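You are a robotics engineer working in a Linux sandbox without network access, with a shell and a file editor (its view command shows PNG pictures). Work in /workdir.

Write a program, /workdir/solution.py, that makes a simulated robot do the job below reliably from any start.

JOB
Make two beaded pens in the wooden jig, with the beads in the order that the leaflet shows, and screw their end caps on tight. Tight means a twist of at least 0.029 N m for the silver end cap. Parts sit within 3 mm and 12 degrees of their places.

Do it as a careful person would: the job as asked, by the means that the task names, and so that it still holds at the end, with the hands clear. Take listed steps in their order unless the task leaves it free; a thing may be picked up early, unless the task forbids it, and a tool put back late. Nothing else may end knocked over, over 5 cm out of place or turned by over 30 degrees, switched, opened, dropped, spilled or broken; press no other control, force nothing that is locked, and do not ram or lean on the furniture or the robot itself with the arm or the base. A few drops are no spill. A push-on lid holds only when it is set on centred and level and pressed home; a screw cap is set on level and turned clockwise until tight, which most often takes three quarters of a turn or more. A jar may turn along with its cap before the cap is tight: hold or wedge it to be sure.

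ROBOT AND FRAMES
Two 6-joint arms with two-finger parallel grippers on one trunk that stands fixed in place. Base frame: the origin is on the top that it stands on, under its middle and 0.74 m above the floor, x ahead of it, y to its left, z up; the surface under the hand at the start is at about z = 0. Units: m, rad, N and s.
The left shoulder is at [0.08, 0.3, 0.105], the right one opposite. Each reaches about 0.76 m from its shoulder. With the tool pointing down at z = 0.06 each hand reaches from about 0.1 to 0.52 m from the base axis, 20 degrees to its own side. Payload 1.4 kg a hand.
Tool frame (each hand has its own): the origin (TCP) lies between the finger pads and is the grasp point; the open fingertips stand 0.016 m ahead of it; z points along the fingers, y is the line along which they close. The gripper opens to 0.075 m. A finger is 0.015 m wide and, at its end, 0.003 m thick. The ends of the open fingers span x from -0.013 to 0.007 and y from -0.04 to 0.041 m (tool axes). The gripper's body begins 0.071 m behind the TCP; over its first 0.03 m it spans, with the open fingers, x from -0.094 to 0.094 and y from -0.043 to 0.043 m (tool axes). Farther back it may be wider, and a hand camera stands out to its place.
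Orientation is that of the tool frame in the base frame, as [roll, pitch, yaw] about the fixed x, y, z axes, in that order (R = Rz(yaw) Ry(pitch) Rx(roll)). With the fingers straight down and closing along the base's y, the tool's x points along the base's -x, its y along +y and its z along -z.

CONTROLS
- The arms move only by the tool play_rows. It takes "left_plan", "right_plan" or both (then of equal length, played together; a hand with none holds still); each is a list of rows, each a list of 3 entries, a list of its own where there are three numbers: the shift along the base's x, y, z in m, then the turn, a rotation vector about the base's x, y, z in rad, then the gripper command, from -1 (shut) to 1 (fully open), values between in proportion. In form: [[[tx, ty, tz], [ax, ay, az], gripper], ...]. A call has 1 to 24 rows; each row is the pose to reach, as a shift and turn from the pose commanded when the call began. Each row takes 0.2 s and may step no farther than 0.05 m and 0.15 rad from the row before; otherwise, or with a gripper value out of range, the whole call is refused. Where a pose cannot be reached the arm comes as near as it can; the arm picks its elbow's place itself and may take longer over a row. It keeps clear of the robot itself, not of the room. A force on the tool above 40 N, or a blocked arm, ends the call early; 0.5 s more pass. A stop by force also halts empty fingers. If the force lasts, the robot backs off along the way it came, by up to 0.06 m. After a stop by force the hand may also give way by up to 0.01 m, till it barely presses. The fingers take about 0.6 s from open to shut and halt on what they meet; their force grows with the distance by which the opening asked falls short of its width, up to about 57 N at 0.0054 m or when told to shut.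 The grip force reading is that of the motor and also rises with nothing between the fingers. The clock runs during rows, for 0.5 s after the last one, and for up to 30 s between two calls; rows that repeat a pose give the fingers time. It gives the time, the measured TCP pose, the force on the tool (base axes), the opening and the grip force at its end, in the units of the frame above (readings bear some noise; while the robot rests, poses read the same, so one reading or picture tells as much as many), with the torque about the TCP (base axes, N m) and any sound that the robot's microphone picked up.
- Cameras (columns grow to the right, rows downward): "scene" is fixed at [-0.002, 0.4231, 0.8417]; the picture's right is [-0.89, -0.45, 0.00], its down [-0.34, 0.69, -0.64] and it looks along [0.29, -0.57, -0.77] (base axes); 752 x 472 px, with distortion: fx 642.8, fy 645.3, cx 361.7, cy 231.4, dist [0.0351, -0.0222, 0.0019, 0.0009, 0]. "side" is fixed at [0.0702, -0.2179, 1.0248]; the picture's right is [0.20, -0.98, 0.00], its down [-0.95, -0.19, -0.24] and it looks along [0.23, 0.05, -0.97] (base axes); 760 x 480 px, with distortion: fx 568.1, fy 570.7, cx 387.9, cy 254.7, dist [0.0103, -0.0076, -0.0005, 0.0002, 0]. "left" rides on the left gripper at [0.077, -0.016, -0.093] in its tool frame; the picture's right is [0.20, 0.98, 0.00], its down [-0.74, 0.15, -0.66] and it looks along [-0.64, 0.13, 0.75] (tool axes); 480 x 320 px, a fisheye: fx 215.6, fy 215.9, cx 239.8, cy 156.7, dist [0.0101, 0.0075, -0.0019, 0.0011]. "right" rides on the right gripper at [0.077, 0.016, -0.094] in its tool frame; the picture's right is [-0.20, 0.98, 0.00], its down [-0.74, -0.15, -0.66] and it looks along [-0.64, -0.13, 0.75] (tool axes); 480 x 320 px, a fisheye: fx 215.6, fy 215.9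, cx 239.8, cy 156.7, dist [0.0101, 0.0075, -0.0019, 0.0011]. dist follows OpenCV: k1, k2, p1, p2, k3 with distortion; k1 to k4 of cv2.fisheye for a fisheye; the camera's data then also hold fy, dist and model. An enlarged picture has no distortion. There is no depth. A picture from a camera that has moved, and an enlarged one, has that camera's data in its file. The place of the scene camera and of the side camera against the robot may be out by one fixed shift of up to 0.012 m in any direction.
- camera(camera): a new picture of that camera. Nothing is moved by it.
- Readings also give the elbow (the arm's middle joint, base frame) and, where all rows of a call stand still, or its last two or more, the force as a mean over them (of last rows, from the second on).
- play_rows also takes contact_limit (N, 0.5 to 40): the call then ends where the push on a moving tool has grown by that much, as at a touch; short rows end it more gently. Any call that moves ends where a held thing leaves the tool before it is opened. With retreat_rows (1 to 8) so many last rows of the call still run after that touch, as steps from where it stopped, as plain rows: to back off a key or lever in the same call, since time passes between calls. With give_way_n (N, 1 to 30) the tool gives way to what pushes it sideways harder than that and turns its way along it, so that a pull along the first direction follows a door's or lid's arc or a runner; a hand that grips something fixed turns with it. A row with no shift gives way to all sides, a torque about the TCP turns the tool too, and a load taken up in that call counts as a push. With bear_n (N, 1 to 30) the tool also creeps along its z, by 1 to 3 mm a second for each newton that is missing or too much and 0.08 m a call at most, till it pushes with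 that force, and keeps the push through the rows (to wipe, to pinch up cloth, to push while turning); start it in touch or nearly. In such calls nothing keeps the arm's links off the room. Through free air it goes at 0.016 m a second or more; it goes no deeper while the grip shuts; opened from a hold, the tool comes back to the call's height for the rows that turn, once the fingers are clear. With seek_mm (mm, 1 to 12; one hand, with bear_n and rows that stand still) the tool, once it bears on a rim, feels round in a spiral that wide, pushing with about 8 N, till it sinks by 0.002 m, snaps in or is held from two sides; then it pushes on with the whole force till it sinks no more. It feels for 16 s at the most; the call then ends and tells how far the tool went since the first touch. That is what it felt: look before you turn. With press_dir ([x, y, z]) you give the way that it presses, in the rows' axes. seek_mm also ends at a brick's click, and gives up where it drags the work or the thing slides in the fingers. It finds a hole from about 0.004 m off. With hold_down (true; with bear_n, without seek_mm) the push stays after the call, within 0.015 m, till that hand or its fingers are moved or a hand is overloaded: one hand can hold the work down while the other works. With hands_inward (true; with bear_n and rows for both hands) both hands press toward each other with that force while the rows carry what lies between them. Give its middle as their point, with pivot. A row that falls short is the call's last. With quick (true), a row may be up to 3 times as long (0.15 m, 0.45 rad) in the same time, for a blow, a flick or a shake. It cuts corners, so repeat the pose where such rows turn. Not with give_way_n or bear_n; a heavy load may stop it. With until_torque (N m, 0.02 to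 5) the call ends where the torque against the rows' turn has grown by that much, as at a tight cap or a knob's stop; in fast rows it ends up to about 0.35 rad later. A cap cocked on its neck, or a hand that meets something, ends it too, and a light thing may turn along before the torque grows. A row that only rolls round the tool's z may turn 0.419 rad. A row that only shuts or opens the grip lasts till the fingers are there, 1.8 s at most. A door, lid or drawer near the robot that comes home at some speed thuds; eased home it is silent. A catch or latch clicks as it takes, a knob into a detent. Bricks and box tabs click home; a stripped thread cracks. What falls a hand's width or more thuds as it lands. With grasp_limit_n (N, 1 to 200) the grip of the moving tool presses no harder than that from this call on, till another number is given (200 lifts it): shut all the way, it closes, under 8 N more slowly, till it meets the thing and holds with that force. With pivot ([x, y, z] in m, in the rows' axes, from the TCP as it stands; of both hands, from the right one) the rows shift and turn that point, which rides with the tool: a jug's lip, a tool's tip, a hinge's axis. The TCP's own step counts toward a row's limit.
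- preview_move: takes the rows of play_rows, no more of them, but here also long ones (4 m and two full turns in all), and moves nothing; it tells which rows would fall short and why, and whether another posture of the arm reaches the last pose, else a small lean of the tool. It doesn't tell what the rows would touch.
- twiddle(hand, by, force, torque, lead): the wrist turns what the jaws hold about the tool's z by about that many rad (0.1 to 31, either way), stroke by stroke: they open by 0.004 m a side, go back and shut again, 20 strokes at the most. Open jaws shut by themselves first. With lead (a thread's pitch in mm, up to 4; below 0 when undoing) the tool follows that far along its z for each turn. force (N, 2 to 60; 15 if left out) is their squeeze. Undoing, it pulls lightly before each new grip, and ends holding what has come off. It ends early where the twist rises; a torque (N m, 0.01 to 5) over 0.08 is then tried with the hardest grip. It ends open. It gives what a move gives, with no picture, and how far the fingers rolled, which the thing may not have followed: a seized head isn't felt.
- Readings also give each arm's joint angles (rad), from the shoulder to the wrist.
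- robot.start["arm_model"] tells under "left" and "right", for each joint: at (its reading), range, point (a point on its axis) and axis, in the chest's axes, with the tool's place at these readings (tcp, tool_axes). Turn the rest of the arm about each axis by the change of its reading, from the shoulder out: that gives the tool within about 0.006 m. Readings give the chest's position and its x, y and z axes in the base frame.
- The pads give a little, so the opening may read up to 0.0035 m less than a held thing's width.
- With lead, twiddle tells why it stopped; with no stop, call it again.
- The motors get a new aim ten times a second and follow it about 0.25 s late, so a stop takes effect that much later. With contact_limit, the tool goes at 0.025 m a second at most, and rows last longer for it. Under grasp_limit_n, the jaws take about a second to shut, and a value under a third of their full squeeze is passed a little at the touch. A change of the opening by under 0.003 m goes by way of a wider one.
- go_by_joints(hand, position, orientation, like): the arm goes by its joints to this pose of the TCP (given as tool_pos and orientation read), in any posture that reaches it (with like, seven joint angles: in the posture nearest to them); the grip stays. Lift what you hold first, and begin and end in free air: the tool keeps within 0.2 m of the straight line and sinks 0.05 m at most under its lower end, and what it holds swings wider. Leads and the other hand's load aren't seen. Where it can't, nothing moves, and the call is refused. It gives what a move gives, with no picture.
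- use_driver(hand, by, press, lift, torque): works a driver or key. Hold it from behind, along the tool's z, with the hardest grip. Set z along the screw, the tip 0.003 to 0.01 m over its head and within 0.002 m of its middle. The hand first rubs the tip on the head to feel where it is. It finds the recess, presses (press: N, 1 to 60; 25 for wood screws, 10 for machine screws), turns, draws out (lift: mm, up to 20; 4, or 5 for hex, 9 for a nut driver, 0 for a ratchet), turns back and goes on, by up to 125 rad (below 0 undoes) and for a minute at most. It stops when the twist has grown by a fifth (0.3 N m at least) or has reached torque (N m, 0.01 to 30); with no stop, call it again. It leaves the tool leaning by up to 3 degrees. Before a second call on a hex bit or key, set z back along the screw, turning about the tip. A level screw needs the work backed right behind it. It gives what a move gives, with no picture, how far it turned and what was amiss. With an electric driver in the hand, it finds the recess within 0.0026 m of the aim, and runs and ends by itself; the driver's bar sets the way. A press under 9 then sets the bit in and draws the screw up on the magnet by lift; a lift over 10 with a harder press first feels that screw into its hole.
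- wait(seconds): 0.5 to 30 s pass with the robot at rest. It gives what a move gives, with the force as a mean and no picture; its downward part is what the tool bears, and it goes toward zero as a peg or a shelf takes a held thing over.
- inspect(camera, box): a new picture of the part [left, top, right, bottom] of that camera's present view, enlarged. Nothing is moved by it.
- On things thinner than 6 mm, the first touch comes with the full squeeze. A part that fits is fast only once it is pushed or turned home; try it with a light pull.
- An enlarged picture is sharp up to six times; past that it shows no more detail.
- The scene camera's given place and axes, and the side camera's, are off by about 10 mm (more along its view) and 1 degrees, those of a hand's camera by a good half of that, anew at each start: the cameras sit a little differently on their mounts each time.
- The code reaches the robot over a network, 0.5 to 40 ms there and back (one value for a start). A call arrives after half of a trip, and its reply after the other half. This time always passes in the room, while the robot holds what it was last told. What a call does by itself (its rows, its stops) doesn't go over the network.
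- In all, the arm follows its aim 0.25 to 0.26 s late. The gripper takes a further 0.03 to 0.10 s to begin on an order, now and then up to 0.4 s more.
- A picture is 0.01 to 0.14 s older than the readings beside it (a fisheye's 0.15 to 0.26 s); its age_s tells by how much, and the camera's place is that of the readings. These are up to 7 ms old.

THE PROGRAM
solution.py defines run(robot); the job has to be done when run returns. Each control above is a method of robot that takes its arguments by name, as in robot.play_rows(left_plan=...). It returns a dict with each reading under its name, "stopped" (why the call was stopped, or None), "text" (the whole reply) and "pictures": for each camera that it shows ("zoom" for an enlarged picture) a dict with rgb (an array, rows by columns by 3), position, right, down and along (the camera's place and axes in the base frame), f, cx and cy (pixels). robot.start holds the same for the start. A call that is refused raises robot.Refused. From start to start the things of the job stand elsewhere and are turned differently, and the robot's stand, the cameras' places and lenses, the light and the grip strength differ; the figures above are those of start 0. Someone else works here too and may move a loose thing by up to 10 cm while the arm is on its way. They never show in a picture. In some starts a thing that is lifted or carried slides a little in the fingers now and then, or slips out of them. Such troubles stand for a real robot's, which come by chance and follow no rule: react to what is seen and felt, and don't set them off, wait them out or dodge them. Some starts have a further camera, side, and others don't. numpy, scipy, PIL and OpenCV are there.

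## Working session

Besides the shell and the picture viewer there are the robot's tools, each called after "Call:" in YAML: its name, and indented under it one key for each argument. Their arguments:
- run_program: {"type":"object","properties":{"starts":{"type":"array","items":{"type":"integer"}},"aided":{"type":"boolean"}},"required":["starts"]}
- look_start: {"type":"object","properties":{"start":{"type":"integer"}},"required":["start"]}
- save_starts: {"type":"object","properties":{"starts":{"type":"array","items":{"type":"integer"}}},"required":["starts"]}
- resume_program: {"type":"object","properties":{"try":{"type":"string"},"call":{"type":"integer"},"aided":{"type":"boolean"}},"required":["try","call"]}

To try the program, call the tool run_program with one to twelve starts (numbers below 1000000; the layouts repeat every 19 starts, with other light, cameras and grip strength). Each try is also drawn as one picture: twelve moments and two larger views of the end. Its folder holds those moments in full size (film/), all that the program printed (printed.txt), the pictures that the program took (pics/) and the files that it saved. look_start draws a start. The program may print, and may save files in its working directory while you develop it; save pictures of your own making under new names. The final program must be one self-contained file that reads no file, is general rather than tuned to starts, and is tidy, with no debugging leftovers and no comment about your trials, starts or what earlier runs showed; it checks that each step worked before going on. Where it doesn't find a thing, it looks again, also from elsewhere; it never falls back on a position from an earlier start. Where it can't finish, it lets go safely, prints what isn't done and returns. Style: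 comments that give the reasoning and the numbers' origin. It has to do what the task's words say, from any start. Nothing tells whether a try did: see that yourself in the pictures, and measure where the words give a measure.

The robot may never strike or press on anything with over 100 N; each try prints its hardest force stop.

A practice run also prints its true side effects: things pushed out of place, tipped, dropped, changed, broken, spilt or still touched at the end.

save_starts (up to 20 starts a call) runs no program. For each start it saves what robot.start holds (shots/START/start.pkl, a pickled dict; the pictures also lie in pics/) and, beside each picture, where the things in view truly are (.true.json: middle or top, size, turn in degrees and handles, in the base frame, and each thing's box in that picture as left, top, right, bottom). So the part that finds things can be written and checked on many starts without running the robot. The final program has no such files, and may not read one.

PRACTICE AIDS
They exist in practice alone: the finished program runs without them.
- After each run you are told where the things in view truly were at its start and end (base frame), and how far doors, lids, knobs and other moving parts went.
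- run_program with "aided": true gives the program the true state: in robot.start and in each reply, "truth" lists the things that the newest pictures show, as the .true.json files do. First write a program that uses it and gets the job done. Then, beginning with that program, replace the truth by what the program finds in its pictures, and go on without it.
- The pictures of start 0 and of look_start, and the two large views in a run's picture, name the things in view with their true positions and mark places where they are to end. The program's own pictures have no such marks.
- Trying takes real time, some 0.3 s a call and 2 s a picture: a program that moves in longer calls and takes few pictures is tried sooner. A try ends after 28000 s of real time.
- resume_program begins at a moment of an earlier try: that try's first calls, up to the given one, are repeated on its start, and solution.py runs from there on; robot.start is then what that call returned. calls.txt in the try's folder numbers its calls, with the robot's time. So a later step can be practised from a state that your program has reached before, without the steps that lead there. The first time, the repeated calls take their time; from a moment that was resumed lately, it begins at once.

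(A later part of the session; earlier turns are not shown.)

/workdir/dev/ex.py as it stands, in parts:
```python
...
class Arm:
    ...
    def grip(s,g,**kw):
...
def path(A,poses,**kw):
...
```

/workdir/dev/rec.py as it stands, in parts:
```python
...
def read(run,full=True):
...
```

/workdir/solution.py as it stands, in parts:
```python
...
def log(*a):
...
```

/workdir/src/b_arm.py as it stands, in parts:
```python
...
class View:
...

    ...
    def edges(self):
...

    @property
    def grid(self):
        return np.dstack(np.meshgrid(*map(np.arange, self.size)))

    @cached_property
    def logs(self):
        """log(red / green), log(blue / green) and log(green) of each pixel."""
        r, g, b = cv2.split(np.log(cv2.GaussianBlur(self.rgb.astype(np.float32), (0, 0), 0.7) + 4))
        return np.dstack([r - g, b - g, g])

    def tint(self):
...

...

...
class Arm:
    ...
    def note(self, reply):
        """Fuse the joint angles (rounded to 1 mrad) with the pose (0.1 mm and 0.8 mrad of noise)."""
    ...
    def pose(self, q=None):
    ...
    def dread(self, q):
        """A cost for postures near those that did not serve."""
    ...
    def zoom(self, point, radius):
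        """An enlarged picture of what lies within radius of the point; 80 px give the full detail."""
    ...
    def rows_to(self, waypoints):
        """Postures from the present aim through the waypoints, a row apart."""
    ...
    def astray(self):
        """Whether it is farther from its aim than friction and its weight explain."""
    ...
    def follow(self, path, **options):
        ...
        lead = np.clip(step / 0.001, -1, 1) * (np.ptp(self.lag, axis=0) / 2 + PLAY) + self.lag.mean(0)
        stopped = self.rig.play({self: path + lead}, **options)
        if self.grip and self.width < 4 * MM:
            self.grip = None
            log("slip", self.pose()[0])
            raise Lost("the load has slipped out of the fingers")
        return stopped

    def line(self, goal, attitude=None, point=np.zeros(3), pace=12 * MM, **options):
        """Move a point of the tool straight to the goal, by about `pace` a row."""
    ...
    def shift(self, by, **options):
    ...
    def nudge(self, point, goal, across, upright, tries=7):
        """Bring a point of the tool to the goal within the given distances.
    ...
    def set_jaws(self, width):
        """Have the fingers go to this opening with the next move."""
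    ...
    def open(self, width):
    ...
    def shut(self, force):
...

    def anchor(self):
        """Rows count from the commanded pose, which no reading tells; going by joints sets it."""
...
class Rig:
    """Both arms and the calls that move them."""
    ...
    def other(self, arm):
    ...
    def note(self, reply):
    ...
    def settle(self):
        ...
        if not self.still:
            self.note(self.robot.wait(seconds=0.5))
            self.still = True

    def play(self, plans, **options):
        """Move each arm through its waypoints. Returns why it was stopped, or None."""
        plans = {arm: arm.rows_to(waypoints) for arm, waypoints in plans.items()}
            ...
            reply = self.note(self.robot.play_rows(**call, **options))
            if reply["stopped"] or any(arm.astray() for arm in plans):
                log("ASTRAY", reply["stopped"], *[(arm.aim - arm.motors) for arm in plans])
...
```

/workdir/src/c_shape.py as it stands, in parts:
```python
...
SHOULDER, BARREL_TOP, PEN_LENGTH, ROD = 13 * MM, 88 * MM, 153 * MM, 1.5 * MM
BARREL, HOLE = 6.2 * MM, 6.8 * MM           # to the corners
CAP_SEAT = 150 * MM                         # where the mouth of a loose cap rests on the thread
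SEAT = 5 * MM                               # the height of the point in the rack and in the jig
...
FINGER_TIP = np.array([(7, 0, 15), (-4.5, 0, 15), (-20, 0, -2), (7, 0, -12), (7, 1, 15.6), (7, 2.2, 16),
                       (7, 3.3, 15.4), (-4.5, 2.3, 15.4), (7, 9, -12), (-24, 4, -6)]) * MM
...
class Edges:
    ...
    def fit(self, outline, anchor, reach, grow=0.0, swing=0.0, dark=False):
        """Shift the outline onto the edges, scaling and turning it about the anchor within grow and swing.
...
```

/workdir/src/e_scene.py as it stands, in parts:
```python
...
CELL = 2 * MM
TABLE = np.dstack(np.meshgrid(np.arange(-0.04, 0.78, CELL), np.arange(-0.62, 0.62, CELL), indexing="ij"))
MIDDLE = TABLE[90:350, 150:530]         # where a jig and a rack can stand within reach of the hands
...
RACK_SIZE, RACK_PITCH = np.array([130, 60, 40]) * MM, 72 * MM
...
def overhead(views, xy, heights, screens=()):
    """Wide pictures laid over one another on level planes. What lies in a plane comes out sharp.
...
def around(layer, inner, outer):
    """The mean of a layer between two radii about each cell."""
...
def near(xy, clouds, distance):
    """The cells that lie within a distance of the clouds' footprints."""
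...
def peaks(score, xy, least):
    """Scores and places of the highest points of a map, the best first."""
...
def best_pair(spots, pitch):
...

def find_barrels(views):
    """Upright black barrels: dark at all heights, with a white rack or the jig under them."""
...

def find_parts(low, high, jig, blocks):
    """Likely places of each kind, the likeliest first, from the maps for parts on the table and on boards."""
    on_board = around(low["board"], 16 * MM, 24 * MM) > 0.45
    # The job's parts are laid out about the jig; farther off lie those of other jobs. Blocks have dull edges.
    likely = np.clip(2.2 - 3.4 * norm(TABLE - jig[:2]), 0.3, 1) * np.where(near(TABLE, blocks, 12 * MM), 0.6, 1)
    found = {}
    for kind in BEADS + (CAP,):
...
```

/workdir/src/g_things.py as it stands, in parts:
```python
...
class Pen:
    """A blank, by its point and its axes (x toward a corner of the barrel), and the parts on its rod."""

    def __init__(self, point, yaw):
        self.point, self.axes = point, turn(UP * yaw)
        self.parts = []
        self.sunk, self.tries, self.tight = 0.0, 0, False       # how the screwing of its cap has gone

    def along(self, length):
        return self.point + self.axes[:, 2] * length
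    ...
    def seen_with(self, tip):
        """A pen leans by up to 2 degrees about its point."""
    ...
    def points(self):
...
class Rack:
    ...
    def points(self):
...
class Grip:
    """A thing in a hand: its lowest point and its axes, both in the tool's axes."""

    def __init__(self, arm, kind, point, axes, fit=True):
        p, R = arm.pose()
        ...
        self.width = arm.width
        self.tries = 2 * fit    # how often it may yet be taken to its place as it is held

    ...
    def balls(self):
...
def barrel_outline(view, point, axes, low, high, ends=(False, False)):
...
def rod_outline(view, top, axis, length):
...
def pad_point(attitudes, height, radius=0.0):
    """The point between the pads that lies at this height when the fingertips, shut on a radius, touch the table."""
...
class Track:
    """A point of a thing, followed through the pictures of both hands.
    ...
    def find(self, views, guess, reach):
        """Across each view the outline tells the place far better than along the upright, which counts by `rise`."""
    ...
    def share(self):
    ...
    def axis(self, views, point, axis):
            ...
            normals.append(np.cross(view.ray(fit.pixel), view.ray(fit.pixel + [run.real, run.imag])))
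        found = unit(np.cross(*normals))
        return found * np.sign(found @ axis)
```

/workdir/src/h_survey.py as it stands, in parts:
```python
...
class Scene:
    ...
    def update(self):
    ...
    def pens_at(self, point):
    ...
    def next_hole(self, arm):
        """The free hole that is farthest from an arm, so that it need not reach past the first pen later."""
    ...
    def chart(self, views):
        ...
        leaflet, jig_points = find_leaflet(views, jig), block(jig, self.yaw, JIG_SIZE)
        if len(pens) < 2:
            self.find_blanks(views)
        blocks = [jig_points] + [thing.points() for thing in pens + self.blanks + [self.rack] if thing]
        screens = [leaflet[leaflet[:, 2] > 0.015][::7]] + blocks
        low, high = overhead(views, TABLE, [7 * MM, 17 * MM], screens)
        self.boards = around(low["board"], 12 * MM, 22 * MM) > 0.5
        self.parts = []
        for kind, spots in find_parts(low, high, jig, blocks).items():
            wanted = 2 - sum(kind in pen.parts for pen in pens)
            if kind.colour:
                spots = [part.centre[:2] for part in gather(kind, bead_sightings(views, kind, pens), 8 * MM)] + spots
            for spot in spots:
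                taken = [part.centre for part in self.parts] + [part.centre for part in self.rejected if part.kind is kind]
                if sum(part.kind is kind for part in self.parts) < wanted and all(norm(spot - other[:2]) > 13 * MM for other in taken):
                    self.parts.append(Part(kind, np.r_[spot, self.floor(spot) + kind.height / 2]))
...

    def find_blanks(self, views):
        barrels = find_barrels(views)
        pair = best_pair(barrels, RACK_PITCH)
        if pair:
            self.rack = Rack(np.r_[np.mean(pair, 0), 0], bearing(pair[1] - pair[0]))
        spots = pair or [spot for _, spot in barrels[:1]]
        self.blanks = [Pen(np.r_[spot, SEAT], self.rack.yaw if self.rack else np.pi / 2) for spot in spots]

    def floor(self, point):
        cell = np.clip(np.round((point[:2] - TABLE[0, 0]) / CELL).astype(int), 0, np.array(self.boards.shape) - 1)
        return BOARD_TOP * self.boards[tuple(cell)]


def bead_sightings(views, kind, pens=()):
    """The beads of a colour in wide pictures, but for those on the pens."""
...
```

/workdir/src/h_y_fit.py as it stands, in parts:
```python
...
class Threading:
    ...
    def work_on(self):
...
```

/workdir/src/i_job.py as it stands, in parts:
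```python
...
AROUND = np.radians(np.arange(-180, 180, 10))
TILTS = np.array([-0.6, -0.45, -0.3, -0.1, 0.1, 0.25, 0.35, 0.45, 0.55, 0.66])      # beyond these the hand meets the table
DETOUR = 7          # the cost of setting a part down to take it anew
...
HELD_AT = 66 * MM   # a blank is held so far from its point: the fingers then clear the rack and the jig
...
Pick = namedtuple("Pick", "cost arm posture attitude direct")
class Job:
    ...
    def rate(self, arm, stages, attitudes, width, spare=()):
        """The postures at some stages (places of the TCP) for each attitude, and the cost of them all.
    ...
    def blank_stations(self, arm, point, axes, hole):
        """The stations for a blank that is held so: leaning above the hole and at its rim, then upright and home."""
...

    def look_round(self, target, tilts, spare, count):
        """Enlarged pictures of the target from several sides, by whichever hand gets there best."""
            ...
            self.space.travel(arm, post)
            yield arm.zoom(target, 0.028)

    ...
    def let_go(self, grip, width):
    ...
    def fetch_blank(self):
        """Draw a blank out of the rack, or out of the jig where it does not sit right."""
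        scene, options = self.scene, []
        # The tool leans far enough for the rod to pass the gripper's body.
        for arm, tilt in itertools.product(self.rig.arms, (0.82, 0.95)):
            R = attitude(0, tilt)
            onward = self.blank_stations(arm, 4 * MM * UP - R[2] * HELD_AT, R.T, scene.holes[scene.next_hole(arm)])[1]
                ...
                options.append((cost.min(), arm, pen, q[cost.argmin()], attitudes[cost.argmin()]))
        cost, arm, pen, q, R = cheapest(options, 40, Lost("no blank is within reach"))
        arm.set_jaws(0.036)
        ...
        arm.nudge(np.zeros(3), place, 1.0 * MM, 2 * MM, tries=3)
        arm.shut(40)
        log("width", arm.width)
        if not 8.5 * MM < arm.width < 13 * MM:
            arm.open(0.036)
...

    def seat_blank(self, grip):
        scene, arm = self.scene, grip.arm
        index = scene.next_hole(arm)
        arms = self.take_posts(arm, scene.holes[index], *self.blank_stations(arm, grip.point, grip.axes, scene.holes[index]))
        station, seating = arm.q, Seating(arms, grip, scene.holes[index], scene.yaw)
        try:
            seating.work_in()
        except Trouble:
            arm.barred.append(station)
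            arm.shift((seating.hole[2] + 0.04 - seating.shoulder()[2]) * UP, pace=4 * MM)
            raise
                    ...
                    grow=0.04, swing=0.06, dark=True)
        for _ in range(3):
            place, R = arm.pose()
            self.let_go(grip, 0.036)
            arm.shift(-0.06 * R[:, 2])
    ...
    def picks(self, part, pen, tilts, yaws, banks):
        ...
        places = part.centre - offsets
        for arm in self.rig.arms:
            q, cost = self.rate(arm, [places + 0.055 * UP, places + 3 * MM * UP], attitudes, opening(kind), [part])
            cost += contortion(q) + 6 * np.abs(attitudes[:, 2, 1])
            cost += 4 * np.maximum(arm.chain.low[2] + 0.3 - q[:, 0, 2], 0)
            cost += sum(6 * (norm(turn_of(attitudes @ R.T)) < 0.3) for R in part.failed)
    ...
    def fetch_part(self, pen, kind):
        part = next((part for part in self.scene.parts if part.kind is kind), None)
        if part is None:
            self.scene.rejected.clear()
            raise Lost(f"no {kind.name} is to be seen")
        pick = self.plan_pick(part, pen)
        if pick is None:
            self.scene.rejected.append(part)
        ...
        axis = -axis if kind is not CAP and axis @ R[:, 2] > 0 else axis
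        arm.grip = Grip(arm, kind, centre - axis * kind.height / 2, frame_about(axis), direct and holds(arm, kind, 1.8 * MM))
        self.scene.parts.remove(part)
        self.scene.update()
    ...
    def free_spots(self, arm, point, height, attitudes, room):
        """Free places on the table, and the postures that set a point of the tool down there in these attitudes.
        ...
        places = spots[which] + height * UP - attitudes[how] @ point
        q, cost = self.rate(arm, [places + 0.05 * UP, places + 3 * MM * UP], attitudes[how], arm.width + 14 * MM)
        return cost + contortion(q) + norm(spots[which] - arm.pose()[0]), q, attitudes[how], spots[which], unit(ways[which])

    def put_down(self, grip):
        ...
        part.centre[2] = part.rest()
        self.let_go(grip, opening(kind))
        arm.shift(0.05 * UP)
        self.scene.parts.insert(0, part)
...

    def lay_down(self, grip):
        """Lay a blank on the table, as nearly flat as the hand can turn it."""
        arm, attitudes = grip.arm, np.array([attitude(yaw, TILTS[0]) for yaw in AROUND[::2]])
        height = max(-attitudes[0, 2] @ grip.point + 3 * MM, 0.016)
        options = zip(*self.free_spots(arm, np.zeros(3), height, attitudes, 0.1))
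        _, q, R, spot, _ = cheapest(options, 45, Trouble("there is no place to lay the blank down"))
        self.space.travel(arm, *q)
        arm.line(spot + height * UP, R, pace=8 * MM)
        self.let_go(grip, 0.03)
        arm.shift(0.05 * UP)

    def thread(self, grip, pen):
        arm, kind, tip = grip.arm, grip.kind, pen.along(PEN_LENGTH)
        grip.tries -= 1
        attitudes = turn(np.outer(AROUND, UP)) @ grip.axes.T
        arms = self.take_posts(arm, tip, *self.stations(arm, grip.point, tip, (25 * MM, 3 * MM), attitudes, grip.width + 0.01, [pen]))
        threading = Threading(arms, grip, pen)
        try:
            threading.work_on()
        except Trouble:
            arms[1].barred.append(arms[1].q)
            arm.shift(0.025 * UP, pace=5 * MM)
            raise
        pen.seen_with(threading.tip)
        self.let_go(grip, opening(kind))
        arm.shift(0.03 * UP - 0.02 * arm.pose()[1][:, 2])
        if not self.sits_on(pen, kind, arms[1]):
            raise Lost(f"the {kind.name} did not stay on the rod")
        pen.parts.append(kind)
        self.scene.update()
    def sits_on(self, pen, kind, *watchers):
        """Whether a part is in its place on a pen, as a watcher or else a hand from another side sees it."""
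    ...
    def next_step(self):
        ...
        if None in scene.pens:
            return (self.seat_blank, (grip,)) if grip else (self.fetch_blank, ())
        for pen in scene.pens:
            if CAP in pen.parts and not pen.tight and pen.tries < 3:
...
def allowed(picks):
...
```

```bash
cd /workdir; cat > dev/sub.py <<'E'
def sub(f,a,b):
    s=open('/workdir/src/'+f).read(); assert s.count(a)==1,(f,a[:60],s.count(a)); open('/workdir/src/'+f,'w').write(s.replace(a,b))
def between(f,a,z,b):
    """replace from marker a up to (not including) marker z"""
    s=open('/workdir/src/'+f).read(); assert s.count(a)==1,(f,a,s.count(a)); i=s.index(a); j=s.index(z,i+1) if z else len(s)
    open('/workdir/src/'+f,'w').write(s[:i]+b+s[j:])
E
python3 - <<'E'
import sys; sys.path.insert(0,'dev')
from sub import *
f='b_arm.py'
sub(f,'''        stopped = self.rig.play({self: path + lead}, **options)
        if self.grip and self.width < 4 * MM:
            self.grip = None
            log("slip", self.pose()[0])
            raise Lost("the load has slipped out of the fingers")
        return stopped
''','''        return self.rig.play({self: path + lead}, **options)
''')
sub(f,'''    def anchor(self):''','''    def mind_load(self):
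        """Fingers that have lost their load open again, since they may have shut on a rod."""
        if self.grip and self.width < 4 * MM:
            grip, self.grip = self.grip, None
            log("slip", self.pose()[0])
            self.open(grip.width + 10 * MM)
            raise Lost("the load has slipped out of the fingers")

    def anchor(self):''')
sub(f,'''            self.note(self.robot.wait(seconds=0.5))
            self.still = True
''','''            self.note(self.robot.wait(seconds=0.5))
            self.still = True
            for arm in self.arms:
                arm.mind_load()
''')
between(f,'''            if reply["stopped"] or any(arm.astray()''',None,'''            stopped = reply["stopped"] or any(arm.astray() for arm in plans)
            log("ASTRAY", reply["stopped"], *[(arm.aim - arm.motors) for arm in plans]) if stopped else None
            for arm in plans if stopped else ():
                arm.anchor()
            for arm in self.arms:
                arm.mind_load()
            if stopped:
                return True
        return False
''')
sub(f,'Returns why it was stopped, or None.','Returns whether one was stopped or fell short.')

f='e_scene.py'
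between(f,'def find_barrels(views):','def find_parts','''def find_barrels(views, holes):
    """Upright black barrels: dark at all heights, with a white rack or one of these holes under them."""
    top, *above = overhead(views, MIDDLE, [RACK_SIZE[2], 0.05, 0.068, 0.085])
    dark = np.min([layer["dark"] for layer in above], 0)
    score = around(dark, 0, 4.5 * MM) - around(dark, 12 * MM, 20 * MM)
    stands = (around(top["white"], 12 * MM, 24 * MM) > 0.3) | near(MIDDLE, [holes], 8 * MM)
    return peaks(score * stands, MIDDLE, 0.3)


def likelihood(jig):
    """The job's things are laid out about the jig; farther off lie those of other jobs."""
    return np.clip(2.2 - 3.4 * norm(TABLE - jig[:2]), 0.3, 1)


def find_bars(low, high, jig):
    """Middles and headings of what may be lying barrels, the likeliest first: dark bars with nothing dark round them."""
    cells, yaws, scores = np.dstack(np.mgrid[-30:31, -30:31]) * CELL, np.arange(36) * np.pi / 36, []
    for yaw in yaws:
        beyond = (np.abs(cells @ turn(UP * yaw)[:2, :2]) - [(BARREL_TOP - SHOULDER) / 2, BARREL]).max(-1)
        inside, rim = beyond < -2 * MM, (beyond > 4 * MM) & (beyond < 12 * MM)
        kernel = inside / inside.sum() - 2 * rim / rim.sum()
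        scores.append(np.maximum(*[cv2.filter2D(maps["dark"], -1, kernel) for maps in (low, high)]))
    places = np.dstack([TABLE, yaws[np.argmax(scores, 0)]])
    return [place for _, place in peaks(np.max(scores, 0) * likelihood(jig), places, 0.2)]


''')
sub(f,'''    # The job's parts are laid out about the jig; farther off lie those of other jobs. Blocks have dull edges.
    likely = np.clip(2.2 - 3.4 * norm(TABLE - jig[:2]), 0.3, 1) * np.where(near(TABLE, blocks, 12 * MM), 0.6, 1)
''','''    likely = likelihood(jig) * np.where(near(TABLE, blocks, 12 * MM), 0.6, 1)     # the edges of blocks look dull
''')

f='g_things.py'
sub(f,'''    def along(self, length):''','''    @property
    def lies(self):
        return self.axes[2, 2] < 0.95

    def lay(self, middle, axis):
        """Have it lie on one of its flats, with the middle of its barrel at a place."""
        self.point, self.axes = middle - axis * BARREL_MIDDLE, frame_about(axis, np.cross(axis, UP))
        return self

    def along(self, length):''')
sub(f,'''        found = unit(np.cross(*normals))
''','''        found = np.linalg.svd(unit(normals))[2][-1]
''')
sub('c_shape.py','''BARREL, HOLE = ''','''BARREL_MIDDLE = (SHOULDER + BARREL_TOP) / 2
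BARREL, HOLE = ''')

f='h_survey.py'
sub(f,'''        if len(pens) < 2:
            self.find_blanks(views)
        blocks = [jig_points] + [thing.points() for thing in pens + self.blanks + [self.rack] if thing]
        screens = [leaflet[leaflet[:, 2] > 0.015][::7]] + blocks
        low, high = overhead(views, TABLE, [7 * MM, 17 * MM], screens)
        self.boards = around(low["board"], 12 * MM, 22 * MM) > 0.5
        self.parts = []
''','''        self.find_blanks(views)
        blocks = [jig_points] + [thing.points() for thing in pens + self.blanks + [self.rack] if thing]
        screens = [leaflet[leaflet[:, 2] > 0.015][::7]] + blocks
        low, high = overhead(views, TABLE, [7 * MM, 17 * MM], screens)
        self.boards = around(low["board"], 12 * MM, 22 * MM) > 0.5
        if len(pens + self.blanks) < 2:
            bars = [Pen(UP, 0).lay(np.r_[bar[:2], self.floor(bar) + BARREL], heading(bar[2]))
                    for bar in find_bars(low, high, jig)]
            bars = [bar for bar in bars if all(norm(bar.centre - other.centre) > 0.03 for other in self.rejected)]
            self.blanks += bars[:2 - len(pens + self.blanks)]
            blocks += [bar.points() for bar in self.blanks if bar.lies]
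        self.parts = []
''')
between(f,'''    def find_blanks(self, views):''','''    def floor(''','''    def find_blanks(self, views):
        """The blanks that stand upright, in the rack or in a hole of the jig that is thought to be free."""
        free = [hole for hole, pen in zip(self.holes, self.pens) if not pen]
        barrels = [(score, spot) for score, spot in (find_barrels(views, free) if free else [])
                   if not self.pens_at(np.r_[spot, 0])]
        pair = best_pair(barrels, RACK_PITCH)
        if pair:
            self.rack = Rack(np.r_[np.mean(pair, 0), 0], bearing(pair[1] - pair[0]))
        self.blanks = [Pen(np.r_[spot, SEAT], self.yaw) for spot in (pair or [spot for _, spot in barrels[:1]])[:len(free)]]
        for blank in self.blanks:
            if self.rack and norm(level(self.holes - blank.point)).min() > 0.02:
                blank.axes = turn(UP * self.rack.yaw)

''')
sub('g_things.py','''    def lay(self, middle, axis):''','''    @property
    def centre(self):
        return self.along(BARREL_MIDDLE)

    def lay(self, middle, axis):''')
sub('g_things.py','''    def __init__(self, point, yaw):
        self.point, self.axes = point, turn(UP * yaw)
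        self.parts = []
''','''    kind = None

    def __init__(self, point, yaw):
        self.point, self.axes = point, turn(UP * yaw)
        self.parts = []
''')

f='i_job.py'
sub(f,'def look_round(self, target, tilts, spare, count):','def look_round(self, target, tilts, spare, count, radius=0.028):')
sub(f,'yield arm.zoom(target, 0.028)','yield arm.zoom(target, radius)')
sub(f,'''        scene, options = self.scene, []
        # The tool leans''','''        scene, options = self.scene, []
        if any(pen.lies for pen in scene.blanks):
            return self.lift_blank(scene.blanks[-1])
        # The tool leans''')
between(f,'''        arm.shut(40)
        log("width", arm.width)
        if not 8.5''','''    def seat_blank''','''        self.take_blank(arm, pen, -0.055 * R[:, 2])

    def take_blank(self, arm, pen, way_back, fit=True):
        """Shut the fingers on a blank, which is 11 mm across its flats and 12.5 across its corners, and lift it."""
        arm.shut(40)
        log("width", arm.width)
        if not 8.5 * MM < arm.width < 13 * MM:
            arm.open(0.036)
            arm.shift(way_back)
            raise Lost("the fingers missed the blank")
        p, R = arm.pose()
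        point, axis = (R @ (v @ R * [1, 0, 1]) for v in (pen.point - p, pen.axes[:, 2]))
        corner = R[:, 1] if pen.lies and arm.width > 10.8 * MM else np.cross(R[:, 1], axis)
        arm.grip = Grip(arm, None, p + point, frame_about(axis, corner), 4 * fit)
        self.scene.blanks.remove(pen)
        self.scene.update()
        arm.shift(0.06 * UP, pace=8 * MM)

    def examine_blank(self, pen):
        """Tell from three sides how a fallen blank lies, and at which end of its barrel the rod is."""
        views = list(self.look_round(pen.centre, (-0.5, -0.3), [pen], 3, 0.1))
        barrel = Track(lambda view, at: barrel_outline(view, at - pen.axes[:, 2] * BARREL_MIDDLE, pen.axes, SHOULDER,
                                                       BARREL_TOP, (True, True)), rise=1.0, grow=0.15, swing=0.25, dark=True)
        for reach in (0.025, 6 * MM):
            barrel.find(views, pen.centre, reach)
            log("lying", *[fit.share for fit in barrel.fits])
            views = [view for view, fit in zip(views, barrel.fits) if fit.share > 0.45]
            if len(views) < 2:
                self.scene.rejected.append(pen)
                raise Lost("the blank is not where it was seen")
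            middle = barrel.find(views, pen.centre, reach)
            pen.lay(middle, barrel.axis(views, middle, pen.axes[:, 2]))
        rod = Track(lambda view, tip: rod_outline(view, tip, unit(tip - pen.centre), 0.06), rise=1.0, swing=0.05)
        shares = []
        for axis in (pen.axes[:, 2], -pen.axes[:, 2]):
            rod.strays = dict(barrel.strays)
            rod.find(views, pen.centre + axis * (PEN_LENGTH - BARREL_MIDDLE), 3 * MM)
            shares.append((sum(fit.share for fit in rod.fits), axis))
        log("lies", pen.centre, pen.axes[:, 2], shares[0][0], shares[1][0])
        pen.lay(pen.centre, max(shares, key=lambda share: share[0])[1])

    def lift_blank(self, pen):
        """Pick up a fallen blank. To be seated it has to be held as from the rack, the tool leaning toward its point."""
        self.examine_blank(pen)
        scene, axis, place = self.scene, pen.axes[:, 2], pen.along(HELD_AT)
        attitudes = np.array([attitude(bearing(axis) + yaw, tilt) for yaw in (0, np.pi) for tilt in np.arange(-0.62, 0.7, 0.1)])
        # Near the table the fingertips rest on it; else they reach as far past the barrel's middle as they can.
        pads = pad_point(attitudes, np.clip(place[2] - scene.floor(place), 5.5 * MM, 8 * MM), BARREL)
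        places, picks = place - np.einsum("nij,nj->ni", attitudes, pads), []
        for arm in self.rig.arms:
            q, cost = self.rate(arm, [places + 0.055 * UP, places + 4 * MM * UP], attitudes, 0.03, [pen])
            for i in np.flatnonzero(np.isfinite(cost)):
                axes, onward = frame_about(axis @ attitudes[i], EY), 2 * DETOUR
                if axes[0, 2] < -np.sin(0.8) and axes[2, 2] < 0:
                    hole = scene.holes[scene.next_hole(arm)]
                    onward = min(self.blank_stations(arm, pads[i] - axes[:, 2] * HELD_AT, axes, hole)[1].min(), onward)
                picks.append(Pick(cost[i] + onward + arm.dread(q[i, 0]), arm, q[i], attitudes[i], onward < 2 * DETOUR))
        cost, arm, q, R, direct = cheapest(allowed(picks), 60, Lost("the fallen blank is out of reach"))
        log("lift", arm.side, cost, np.arcsin(-R[2, 0]), direct)
        pad = R.T @ (place - places[norm(turn_of(attitudes @ R.T)).argmin()])
        arm.set_jaws(0.03)
        self.space.travel(arm, *q)
        arm.line(place + 0.015 * UP, R, pad)
        arm.nudge(pad, place + 0.015 * UP, 1.5 * MM, 3 * MM, tries=3)
        arm.line(place - 4 * MM * UP, R, pad, pace=6 * MM)
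        p, R = arm.pose()
        log("down", p + R @ pad - place)
        pen.point = p + R @ pad - axis * HELD_AT
        self.take_blank(arm, pen, 0.05 * UP, direct)

''')
sub(f,'''        index = scene.next_hole(arm)
        arms =''','''        index = scene.next_hole(arm)
        grip.tries -= 1
        arms =''')
sub(f,'''            seating.work_in()
        except Trouble:''','''            seating.work_in()
        except Lost:
            pass        # it may have dropped into the hole
        except Trouble:''')
sub(f,'''        for _ in range(3):
            place, R = arm.pose()
            self.let_go(grip, 0.036)''','''        R = arm.pose()[1]
        place = pen.point - R @ grip.point
        for _ in range(3):
            self.let_go(grip, 0.036)''')
between(f,'''    def lay_down(self, grip):''','''    def thread(''','''    def lay_down(self, grip):
        """Lay a blank on the table, as nearly flat as the hand can turn it, with its rod pointing away from an arm."""
        arm, axis = grip.arm, grip.axes[:, 2]
        tilt = np.clip(np.arctan(-axis[2] / axis[0]), TILTS[0], TILTS[-1])
        attitudes, middle = np.array([attitude(yaw, tilt) for yaw in AROUND[::2]]), grip.point + axis * BARREL_MIDDLE
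        lowest = np.r_[grip.balls()[:, :3] - attitudes[0, 2] * BARREL, FINGER_TIP]
        height = ((middle - lowest) @ attitudes[0, 2]).max()
        cost, q, R, spots, outward = self.free_spots(arm, middle, height, attitudes, 0.09)
        cost += 6 * (1 - (R @ axis * outward).sum(1))
        cost, q, R, spot = cheapest(zip(cost, q, R, spots), 55, Trouble("there is no place to lay the blank down"))
        log("lay", spot, cost, R @ axis)
        self.space.travel(arm, *q)
        arm.line(spot + height * UP, R, middle, pace=8 * MM)
        self.let_go(grip, 0.03)
        arm.shift(0.05 * UP)
        self.scene.blanks.append(Pen(UP, 0).lay(spot + BARREL * UP, unit(level(R @ axis))))
        self.scene.update()

''')
sub(f,'''attitudes[how], arm.width + 14 * MM)''','''attitudes[how],
                            arm.grip.kind and opening(arm.grip.kind))''')
between(f,'''        try:
            threading.work_on()''','''        self.let_go(grip, opening(kind))
        arm.shift(0.03''','''        try:
            threading.work_on()
            pen.seen_with(threading.tip)
        except Lost:
            pass        # it may have dropped onto the rod
        except Trouble:
            arms[1].barred.append(arms[1].q)
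            if not threading.is_on:
                arm.shift(0.025 * UP, pace=5 * MM)
                raise
''')
sub(f,'''        if part is None:
            self.scene.rejected.clear()
''','''        if part is None:
            self.scene.rejected.clear()
            if self.sits_on(pen, kind):
                return pen.parts.append(kind)
''')
sub(f,'''            return (self.seat_blank, (grip,)) if grip else (self.fetch_blank, ())
''','''            return (self.seat_blank if grip.tries else self.lay_down, (grip,)) if grip else (self.fetch_blank, ())
''')
sub(f,'''            for arm in self.rig.arms:
                if arm.grip and arm.width < 4 * MM:
                    arm.grip, self.scene.stale = None, True
''','')
sub(f,'direct and holds(arm, kind, 1.8 * MM))','\n                        2 * (direct and holds(arm, kind, 1.8 * MM)))')
sub(f,'frame_about(axis), \n','frame_about(axis),\n')
sub('g_things.py','axes, fit=True):','axes, tries):')
sub('g_things.py','''        self.tries = 2 * fit    # how''','''        self.tries = tries      # how''')
sub(f,'''cheapest(options, 40, Lost("no blank is within reach"))''','''cheapest(options, 40, Lost("no blank is within reach"))''')
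E
cat > tmp/drop.py <<'E'
# own drop tests: open the fingers on the way
import random
def _noscrew(s, pen): pen.tight = True
Job.screw = _noscrew
DROP = dict(blank=1, part=0); RNG = random.Random(); _play = Rig.play; ST = dict(grip=None, n=0, left=None)
def play(s, plans, **o):
    if ST['left'] is None: ST['left'] = dict(DROP); RNG.seed(int(abs(s.robot.start['left_tool_pos'][0]) * 1e4) + SEED)
    arm = next((a for a in plans if a.grip), None)
    if arm and len(plans) == 1 and arm.jaws < -0.9:
        k = 'part' if arm.grip.kind else 'blank'
        if arm.grip is not ST['grip']:
            ST.update(grip=arm.grip, n=RNG.uniform(*WHEN) if ST['left'][k] > 0 and RNG.random() < CHANCE[k] else 1e9)
        rows = arm.rows_to(plans[arm])
        if ST['n'] < len(rows):
            i = int(ST['n']); ST['n'] = 1e9; ST['left'][k] -= 1
            if i: _play(s, {arm: rows[:i]}, **o)
            arm.set_jaws(arm.width + 0.012); _play(s, {arm: rows[i:i + 3]}, **o); log('DROPPED', k, arm.grip.place()[0]); arm.jaws = -1.0
            return _play(s, {arm: [arm.aim] * 8}, **o)
        ST['n'] -= len(rows) + 2
    return _play(s, plans, **o)
Rig.play = play
SEED = 0; WHEN = (3, 55); CHANCE = dict(blank=0.8, part=0.4)
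E
(cat tmp/drop.py; echo "
DROP = dict(blank=2, part=0)
def DEV(job):
    for _ in range(22):
        st = job.next_step()
        if None not in job.scene.pens: break
        job.attempt(st[0], *st[1])
    log('LEFT', job.scene.pens.count(None))
") > tmp/dropb.py; dev/mk.sh "" tmp/dropb.py
```

```text
(no output)
```

Call:
run_program:
  starts: [190,191,192]

```text
start 190: the program ran to its end; ended at 458 s after 418 calls; force stops 1, the hardest at 40 N; side effects: none; picture: runs/056_start190/film.png
truly, at the start (base frame, m): pen blank middle [0.417, 0.09, 0.082], turned -85.0 degrees; purple round bead middle [0.346, 0.235, 0.008], turned 160.0 degrees; black daisy bead middle [0.25, -0.042, 0.009], turned -87.0 degrees; yellow drum bead middle [0.248, -0.083, 0.007], turned 98.0 degrees; pink round bead middle [0.093, 0.008, 0.007], turned 30.0 degrees; pen blank middle [0.421, 0.018, 0.082], turned -85.0 degrees; purple round bead middle [0.211, -0.092, 0.008], turned 100.0 degrees; black daisy bead middle [0.376, -0.259, 0.009], turned -11.0 degrees; yellow drum bead middle [0.272, -0.29, 0.017], turned 130.0 degrees; pink round bead middle [0.331, -0.459, 0.007], turned 139.0 degrees; silver end cap middle [0.322, 0.072, 0.017], turned -45.0 degrees; silver end cap middle [0.425, -0.064, 0.007], turned 18.0 degrees; bearing cover middle [0.365, 0.3, 0.005], turned -87.0 degrees; bearing cover middle [0.365, 0.36, 0.005], turned -93.0 degrees; catch tray middle [0.48, 0.325, 0.009], turned -90.0 degrees; crank handle middle [0.237, 0.321, 0.009], turned -90.0 degrees
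truly, at the end (base frame, m): pen blank middle [0.223, 0.043, 0.006], turned -151.0 degrees; purple round bead middle [0.346, 0.235, 0.008], turned 160.0 degrees; black daisy bead middle [0.25, -0.042, 0.009], turned -87.0 degrees; yellow drum bead middle [0.248, -0.083, 0.007], turned 98.0 degrees; pink round bead middle [0.093, 0.008, 0.007], turned 30.0 degrees; pen blank middle [0.325, -0.05, 0.082], turned -89.0 degrees; purple round bead middle [0.211, -0.092, 0.008], turned 100.0 degrees; black daisy bead middle [0.376, -0.259, 0.009], turned -11.0 degrees; yellow drum bead middle [0.272, -0.29, 0.017], turned 130.0 degrees; pink round bead middle [0.331, -0.459, 0.007], turned 139.0 degrees; silver end cap middle [0.322, 0.071, 0.017], turned -45.0 degrees; silver end cap middle [0.425, -0.064, 0.007], turned 18.0 degrees; bead board middle [0.305, 0.109, 0.008], turned -90.0 degrees; bead board middle [0.216, -0.304, 0.008], turned -112.0 degrees; pen blank rack middle [0.418, 0.054, 0.02], turned -84.0 degrees; crank handle middle [0.237, 0.321, 0.009], turned -90.0 degrees
Trouble: the load has slipped out of the fingers
Trouble: no posture serves both hands at the jig
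Trouble: no posture serves both hands at the jig
Trouble: no posture serves both hands at the jig
Trouble: no posture serves both hands at the jig
Trouble: the blank and its hole are not seen well enough
Trouble: the blank and its hole are not seen well enough
Trouble: no posture serves both hands at the jig
Trouble: no posture serves both hands at the jig
Trouble: the fingers missed the blank

start 191: the program ran to its end; ended at 184 s after 188 calls; force stops 0; side effects: none; picture: runs/056_start191/film.png
truly, at the start (base frame, m): pen blank middle [0.489, 0.254, 0.082], turned -104.0 degrees; purple round bead middle [0.434, 0.353, 0.008], turned -97.0 degrees; black daisy bead middle [0.271, 0.288, 0.019], turned -85.0 degrees; yellow drum bead middle [0.468, 0.317, 0.007], turned -9.0 degrees; pink round bead middle [0.615, 0.237, 0.007], turned -132.0 degrees; pen blank middle [0.469, 0.185, 0.082], turned -104.0 degrees; purple round bead middle [0.244, -0.198, 0.008], turned -17.0 degrees; black daisy bead middle [0.178, 0.019, 0.009], turned 120.0 degrees; yellow drum bead middle [0.3, 0.112, 0.007], turned -168.0 degrees; pink round bead middle [0.447, 0.119, 0.007], turned -149.0 degrees; silver end cap middle [0.34, 0.36, 0.007], turned 69.0 degrees; silver end cap middle [0.245, 0.052, 0.007], turned 180.0 degrees; pen blank rack middle [0.479, 0.22, 0.02], turned -104.0 degrees; bead board middle [0.257, 0.273, 0.008], turned -77.0 degrees; bearing cover middle [0.415, 0.45, 0.005], turned -87.0 degrees; bead board middle [0.355, -0.14, 0.008], turned -90.0 degrees
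truly, at the end (base frame, m): pen blank middle [0.375, 0.02, 0.082], turned -150.0 degrees; purple round bead middle [0.434, 0.353, 0.008], turned -97.0 degrees; black daisy bead middle [0.271, 0.288, 0.019], turned -85.0 degrees; yellow drum bead middle [0.468, 0.317, 0.007], turned -9.0 degrees; pink round bead middle [0.615, 0.237, 0.007], turned -132.0 degrees; pen blank middle [0.375, 0.1, 0.082], turned -149.0 degrees; purple round bead middle [0.244, -0.198, 0.008], turned -17.0 degrees; black daisy bead middle [0.178, 0.019, 0.009], turned 120.0 degrees; yellow drum bead middle [0.3, 0.112, 0.007], turned -168.0 degrees; pink round bead middle [0.447, 0.119, 0.007], turned -149.0 degrees; silver end cap middle [0.34, 0.36, 0.007], turned 69.0 degrees; silver end cap middle [0.245, 0.052, 0.007], turned 180.0 degrees; pen blank rack middle [0.478, 0.221, 0.02], turned -105.0 degrees; bead board middle [0.355, -0.14, 0.008], turned -90.0 degrees; bead board middle [0.257, 0.273, 0.008], turned -77.0 degrees; bearing cover middle [0.415, 0.45, 0.005], turned -87.0 degrees

start 192: the program ran to its end; ended at 397 s after 378 calls; force stops 0; side effects: none; picture: runs/056_start192/film.png
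truly, at the start (base frame, m): pen blank middle [0.483, 0.256, 0.082], turned -70.0 degrees; purple round bead middle [0.616, 0.264, 0.008], turned -115.0 degrees; black daisy bead middle [0.491, 0.081, 0.009], turned 81.0 degrees; yellow drum bead middle [0.326, 0.191, 0.017], turned -151.0 degrees; pink round bead middle [0.443, 0.109, 0.007], turned -141.0 degrees; pen blank middle [0.506, 0.188, 0.082], turned -70.0 degrees; purple round bead middle [0.183, -0.159, 0.008], turned -56.0 degrees; black daisy bead middle [0.303, 0.084, 0.009], turned 143.0 degrees; yellow drum bead middle [0.386, -0.292, 0.007], turned 84.0 degrees; pink round bead middle [0.211, -0.235, 0.007], turned -69.0 degrees; silver end cap middle [0.479, -0.071, 0.007], turned 84.0 degrees; silver end cap middle [0.448, -0.108, 0.007], turned -5.0 degrees; bearing cover middle [0.415, 0.4, 0.005], turned -87.0 degrees; pen blank rack middle [0.494, 0.222, 0.02], turned -70.0 degrees; bead board middle [0.315, 0.21, 0.008], turned -73.0 degrees; bead board middle [0.412, -0.183, 0.008], turned -96.0 degrees
truly, at the end (base frame, m): pen blank middle [0.375, -0.03, 0.082], turned -90.0 degrees; purple round bead middle [0.616, 0.264, 0.008], turned -115.0 degrees; black daisy bead middle [0.491, 0.081, 0.009], turned 81.0 degrees; yellow drum bead middle [0.326, 0.191, 0.017], turned -151.0 degrees; pink round bead middle [0.443, 0.109, 0.007], turned -141.0 degrees; pen blank middle [0.375, 0.05, 0.082], turned 89.0 degrees; purple round bead middle [0.183, -0.159, 0.008], turned -56.0 degrees; black daisy bead middle [0.303, 0.084, 0.009], turned 143.0 degrees; yellow drum bead middle [0.386, -0.292, 0.007], turned 84.0 degrees; pink round bead middle [0.211, -0.235, 0.007], turned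 -69.0 degrees; silver end cap middle [0.479, -0.071, 0.007], turned 84.0 degrees; silver end cap middle [0.447, -0.109, 0.006], turned -3.0 degrees; bead board middle [0.412, -0.183, 0.008], turned -96.0 degrees; bead board middle [0.315, 0.21, 0.008], turned -73.0 degrees; pen blank rack middle [0.493, 0.222, 0.02], turned -69.0 degrees; leaflet middle [0.624, -0.149, 0.133], turned -89.0 degrees
Trouble: the load has slipped out of the fingers
Trouble: the load has slipped out of the fingers
```

```bash
cd /workdir; cut -c1-170 runs/056_start190/log.txt | tail -n +2; echo; grep -v "pen 0\|move" runs/056_start192/log.txt | cut -c1-170
```

```text
63/48s f6 chart pur345,235 pur211,-95 dai380,-262 dai252,-44 yel247,-82 yel276,-295 pin332,-461 pin94,6 end324,70 end430,-64 [422.0 18.0 5.0] [418.0 90.0 5.0]
63/48s f6 STEP fetch_blank
67/61s f7 blank right 0.827 0.863 [-0.5 -1.1 3.3]
69/65s f7 width 0.0103
70/67s f7 STEP seat_blank
70/67s f7 posts right 3.12 0.0066 [1.7 1.9 2.1]
78/74s f9 pen 0.935 0.593 [-0.9 -0.4 27.6] [0.4 3.0 -1.3] [4.4 -16.5 2.3]
82/76s f11 pen 0.957 0.589 [-1.5 -1.6 17.2] [0.0 0.0 0.1] [0.2 -5.8 0.9]
86/81s f11 move [-1.9 -0.7 0.2]
88/82s f11 DROPPED blank [326.2 -49.3 25.2]
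90/86s f11 move [1.9 -0.2 -4.7]
92/88s f11 move [1.9 -0.7 -4.5]
94/88s f13 pen 0.845 0.589 [0.8 -1.1 -6.0] [0.0 -3.1 -1.5] [-4.6 227.7 -21.9]
96/90s f13 move [0.1 -0.2 -6.8]
98/93s f13 move [-0.2 -0.2 -24.5]
103/97s f15 seated 0.914 [-0.6 0.2 1.0]
103/97s f15 STEP fetch_blank
107/101s f16 blank right 0.82 0.877 [-1.9 -1.4 2.2]
111/106s f16 width 0.0102
112/108s f16 STEP seat_blank
112/108s f16 posts right 2.88 0.000114 [2.1 2.2 2.5]
115/112s f16 DROPPED blank [360.0 -61.0 120.1]
116/114s f16 slip [365.9 -55.6 189.1]
117/115s f16 TROUBLE the load has slipped out of the fingers 
117/115s f16 STEP survey_again
201/184s f16 chart pur345,235 pur210,-94 dai380,-262 dai252,-44 yel247,-82 yel276,-295 pin332,-461 pin93,6 end324,72 end428,-64 [274.3 -9.7 6.2]
201/184s f16 STEP fetch_blank
214/215s f16 may left hand would fall short: row 13, 14, 15 (row 13: joint 4 at its end (1 is at the shoulder); short by 0.015 m and 5.428 rad; another posture of the arm
218/225s f19 lying 0.872 0.874 0.748
218/225s f19 lying 0.877 0.842 0.795
218/225s f19 lies [300.8 23.5 6.8] [717.4 672.3 182.5] 1.84 0.732
220/225s f19 lift left 4.69 -0.12 True
224/231s f19 down [0.4 -1.1 10.0]
225/233s f19 width 0.0107
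226/235s f19 STEP seat_blank
226/235s f19 TROUBLE no posture serves both hands at the jig 
226/235s f19 STEP seat_blank
226/235s f19 TROUBLE no posture serves both hands at the jig 
226/235s f19 STEP seat_blank
226/235s f19 TROUBLE no posture serves both hands at the jig 
226/235s f19 STEP seat_blank
226/235s f19 TROUBLE no posture serves both hands at the jig 
226/235s f19 STEP lay_down
226/235s f19 lay [206.0 72.6 0.0] 2.45 [173.6 -984.8 0.0]
231/245s f19 STEP fetch_blank
242/256s f19 may right hand would fall short: row 13 (row 13: joint 6 at its end (1 is at the shoulder); short by 0.015 m and 2.234 rad; another posture of the arm reache
246/265s f22 lying 0.777 0.915 0.713
246/265s f22 lying 0.794 0.936 0.605
246/265s f22 lies [209.4 66.6 -0.1] [166.5 -986.0 0.2] 1.94 0.734
248/265s f22 lift left 6.27 -0.32 True
249/265s f22 may right hand would fall short: row 13 (row 13: joint 4 at its end (1 is at the shoulder); short by 0.036 m and 4.555 rad; another posture of the arm reache
255/281s f22 down [-0.6 -0.2 8.5]
256/283s f22 width 0.0117
257/285s f22 STEP seat_blank
257/285s f22 posts left 6.67 0.912 [1.6 1.7 1.6]
266/297s f24 pen 0.903 0 [2.4 1.9 23.0] [-0.5 -0.5 -3.7] [10.2 -3.7 0.5]
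267/298s f24 TROUBLE the blank and its hole are not seen well enough 
267/298s f24 STEP seat_blank
267/298s f24 posts left 16.2 8.91 [1.6 1.7 1.6]
275/304s f26 pen 0.885 0 [1.3 0.2 26.5] [0.3 -0.6 -3.2] [9.2 -1.6 0.2]
276/306s f26 TROUBLE the blank and its hole are not seen well enough 
276/306s f26 STEP seat_blank
276/306s f26 TROUBLE no posture serves both hands at the jig 
276/306s f26 STEP seat_blank
276/306s f26 TROUBLE no posture serves both hands at the jig 
276/306s f26 STEP lay_down
276/306s f26 lay [206.0 72.6 0.0] 5.06 [173.6 -984.8 0.0]
282/318s f26 STEP fetch_blank
296/336s f29 lying 0.816 0.94 0.756
296/336s f29 lying 0.811 0.941 0.7
296/336s f29 lies [206.8 68.6 -3.0] [179.0 -983.8 -8.6] 1.69 0.652
298/336s f29 lift left 51.6 0.68 False
299/336s f29 may right hand would fall short: row 13 (row 13: joint 4 at its end (1 is at the shoulder); short by 0.036 m and 4.555 rad; another posture of the arm reache
305/351s f29 down [-1.8 2.1 8.2]
306/352s f29 ASTRAY stopped in row 1 (left hand): the force on the tool passed its limit at 40 N (the readings are from after the stop); the commanded pose is now the mea
307/353s f29 width 0.0132
309/356s f29 TROUBLE the fingers missed the blank 
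309/356s f29 STEP survey_again
393/424s f29 chart pur345,234 pur212,-93 dai380,-262 dai252,-42 yel248,-84 yel276,-295 pin332,-461 pin94,6 end324,70 end430,-64 [218.8 16.3 6.2]
393/424s f29 STEP fetch_blank
405/441s f32 lying 0.901 0.825 0.78
405/441s f32 lying 0.88 0.779 0.768
405/441s f32 lies [205.0 71.9 6.4] [-172.3 985.0 -4.9] 0.569 2.24
407/441s f32 lift left 14.3 0.68 False
411/449s f32 down [-0.3 0.4 2.1]
412/450s f32 width 0.0112
413/452s f32 STEP lay_down
413/452s f32 lay [206.0 72.6 0.0] 0.868 [499.7 -865.6 -31.9]
418/458s f32 LEFT 1
418/458s f32 END

0/0s f0 STEP first_survey
63/48s f6 chart pur185,-159 pur617,266 dai306,84 dai498,82 yel387,-293 yel331,190 pin443,111 pin213,-235 end486,-70 end454,-110 [510.0 190.0 5.0] [486.0 258.0 5.0]
63/48s f6 STEP fetch_blank
67/60s f7 blank left 0.836 0.88 [-1.3 2.1 0.8]
70/64s f7 width 0.01
71/66s f7 STEP seat_blank
71/66s f7 posts left 3.85 0.0163 [1.3 1.4 1.7]
74/73s f7 DROPPED blank [376.9 -28.4 67.5]
75/76s f7 slip [377.0 -36.9 136.2]
76/76s f7 TROUBLE the load has slipped out of the fingers 
76/76s f7 STEP survey_again
160/144s f7 chart pur618,265 pur185,-159 dai306,84 dai498,82 yel387,-293 yel332,191 pin443,111 pin213,-235 end484,-70 end454,-110 [484.0 258.0 5.0] [346.8 -131.7 6.2]
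160/144s f7 STEP fetch_blank
177/179s f10 lying 0.851 0.778 0.828
177/179s f10 lying 0.844 0.827 0.834
177/179s f10 lies [338.9 -82.0 4.7] [-156.9 987.3 23.8] 0.883 1.45
179/179s f10 lift right 1.57 -0.42 True
183/187s f10 down [-1.8 1.8 6.8]
184/188s f10 width 0.0112
185/190s f10 STEP seat_blank
185/190s f10 posts right 2.72 0.0478 [2.2 2.2 2.3]
188/196s f10 DROPPED blank [299.8 -4.5 64.6]
189/198s f10 slip [345.6 -45.7 101.1]
190/199s f10 TROUBLE the load has slipped out of the fingers 
190/199s f10 STEP survey_again
274/267s f10 chart pur617,266 pur186,-161 dai306,84 dai498,80 yel387,-293 yel332,191 pin443,112 pin213,-234 end486,-70 end454,-110 [484.0 256.0 5.0] [341.3 -101.8 6.2]
274/267s f10 STEP fetch_blank
292/304s f13 lying 0.889 0.905 0.792
292/304s f13 lying 0.871 0.913 0.795
292/304s f13 lies [319.7 -53.1 5.8] [-388.8 920.9 26.3] 0.926 2.08
294/304s f13 lift right 4.45 -0.52 True
301/318s f13 down [-0.8 1.2 6.2]
302/320s f13 width 0.0115
303/322s f13 STEP seat_blank
303/322s f13 posts right 2.71 0.0115 [2.1 2.2 2.2]
337/356s f21 seated 0.922 [-0.5 0.1 1.3]
337/356s f21 STEP fetch_blank
341/360s f22 blank left 1.09 0.892 [0.3 0.4 0.9]
344/364s f22 width 0.01
345/366s f22 STEP seat_blank
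345/366s f22 posts left 5.39 0.285 [1.5 1.6 1.9]
378/397s f30 seated 0.886 [0.0 0.1 2.0]
378/397s f30 STEP fetch_part purple bead
378/397s f30 LEFT 0
378/397s f30 END
```

```bash
cd /workdir; grep -A3 "posts right 2.71" runs/056_start192/log.txt | cut -c1-150; grep -A28 "posts right 2.71" runs/056_start192/log.txt | grep -c move; python3 - <<'E'
import re,glob,numpy as np
vec=lambda l:[np.array(x.split(),float) for x in re.findall(r'\[([^\]]*)\]',l)]
D={}
for d in sorted(glob.glob('runs/0[45]*')):
    try: L=open(d+'/log.txt').read().splitlines()
    except: continue
    for l in L:
        w=l.split()
        if len(w)>3 and w[2]=='pick':
            try: t=round(float(w[-2]),1)
            except: t=None
        if len(w)>3 and w[2]=='down' and d[5:8]>='049' and d[5:8]<'056': D.setdefault(t,[]).append(vec(l)[0][2])
for t in sorted(D): print(t,len(D[t]),np.round(np.percentile(D[t],[0,50,100]),1))
E
python3 dev/fm2.py 6 250 056_start192:7:19
```

```text
303/322s f13 posts right 2.71 0.0115 [2.1 2.2 2.2]
312/334s f15 pen 0.901 0.691 [-0.4 1.5 23.0] [2.0 3.2 -1.9] [-7.0 -25.7 0.9]
316/337s f17 pen 0.912 0.782 [-1.1 -1.3 13.8] [-0.0 -0.0 -0.2] [-3.3 -0.9 -0.3]
320/341s f17 move [-1.4 -0.0 0.1]
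11
-0.5 2 [ 1.4 24.3 47.2]
0.2 6 [1.2 1.4 4.2]
0.3 1 [2.3 2.3 2.3]
0.5 6 [0.3 1.  1.5]
0.6 188 [-7.4  1.1  4.9]
0.7 24 [-0.3  1.4  8. ]
```

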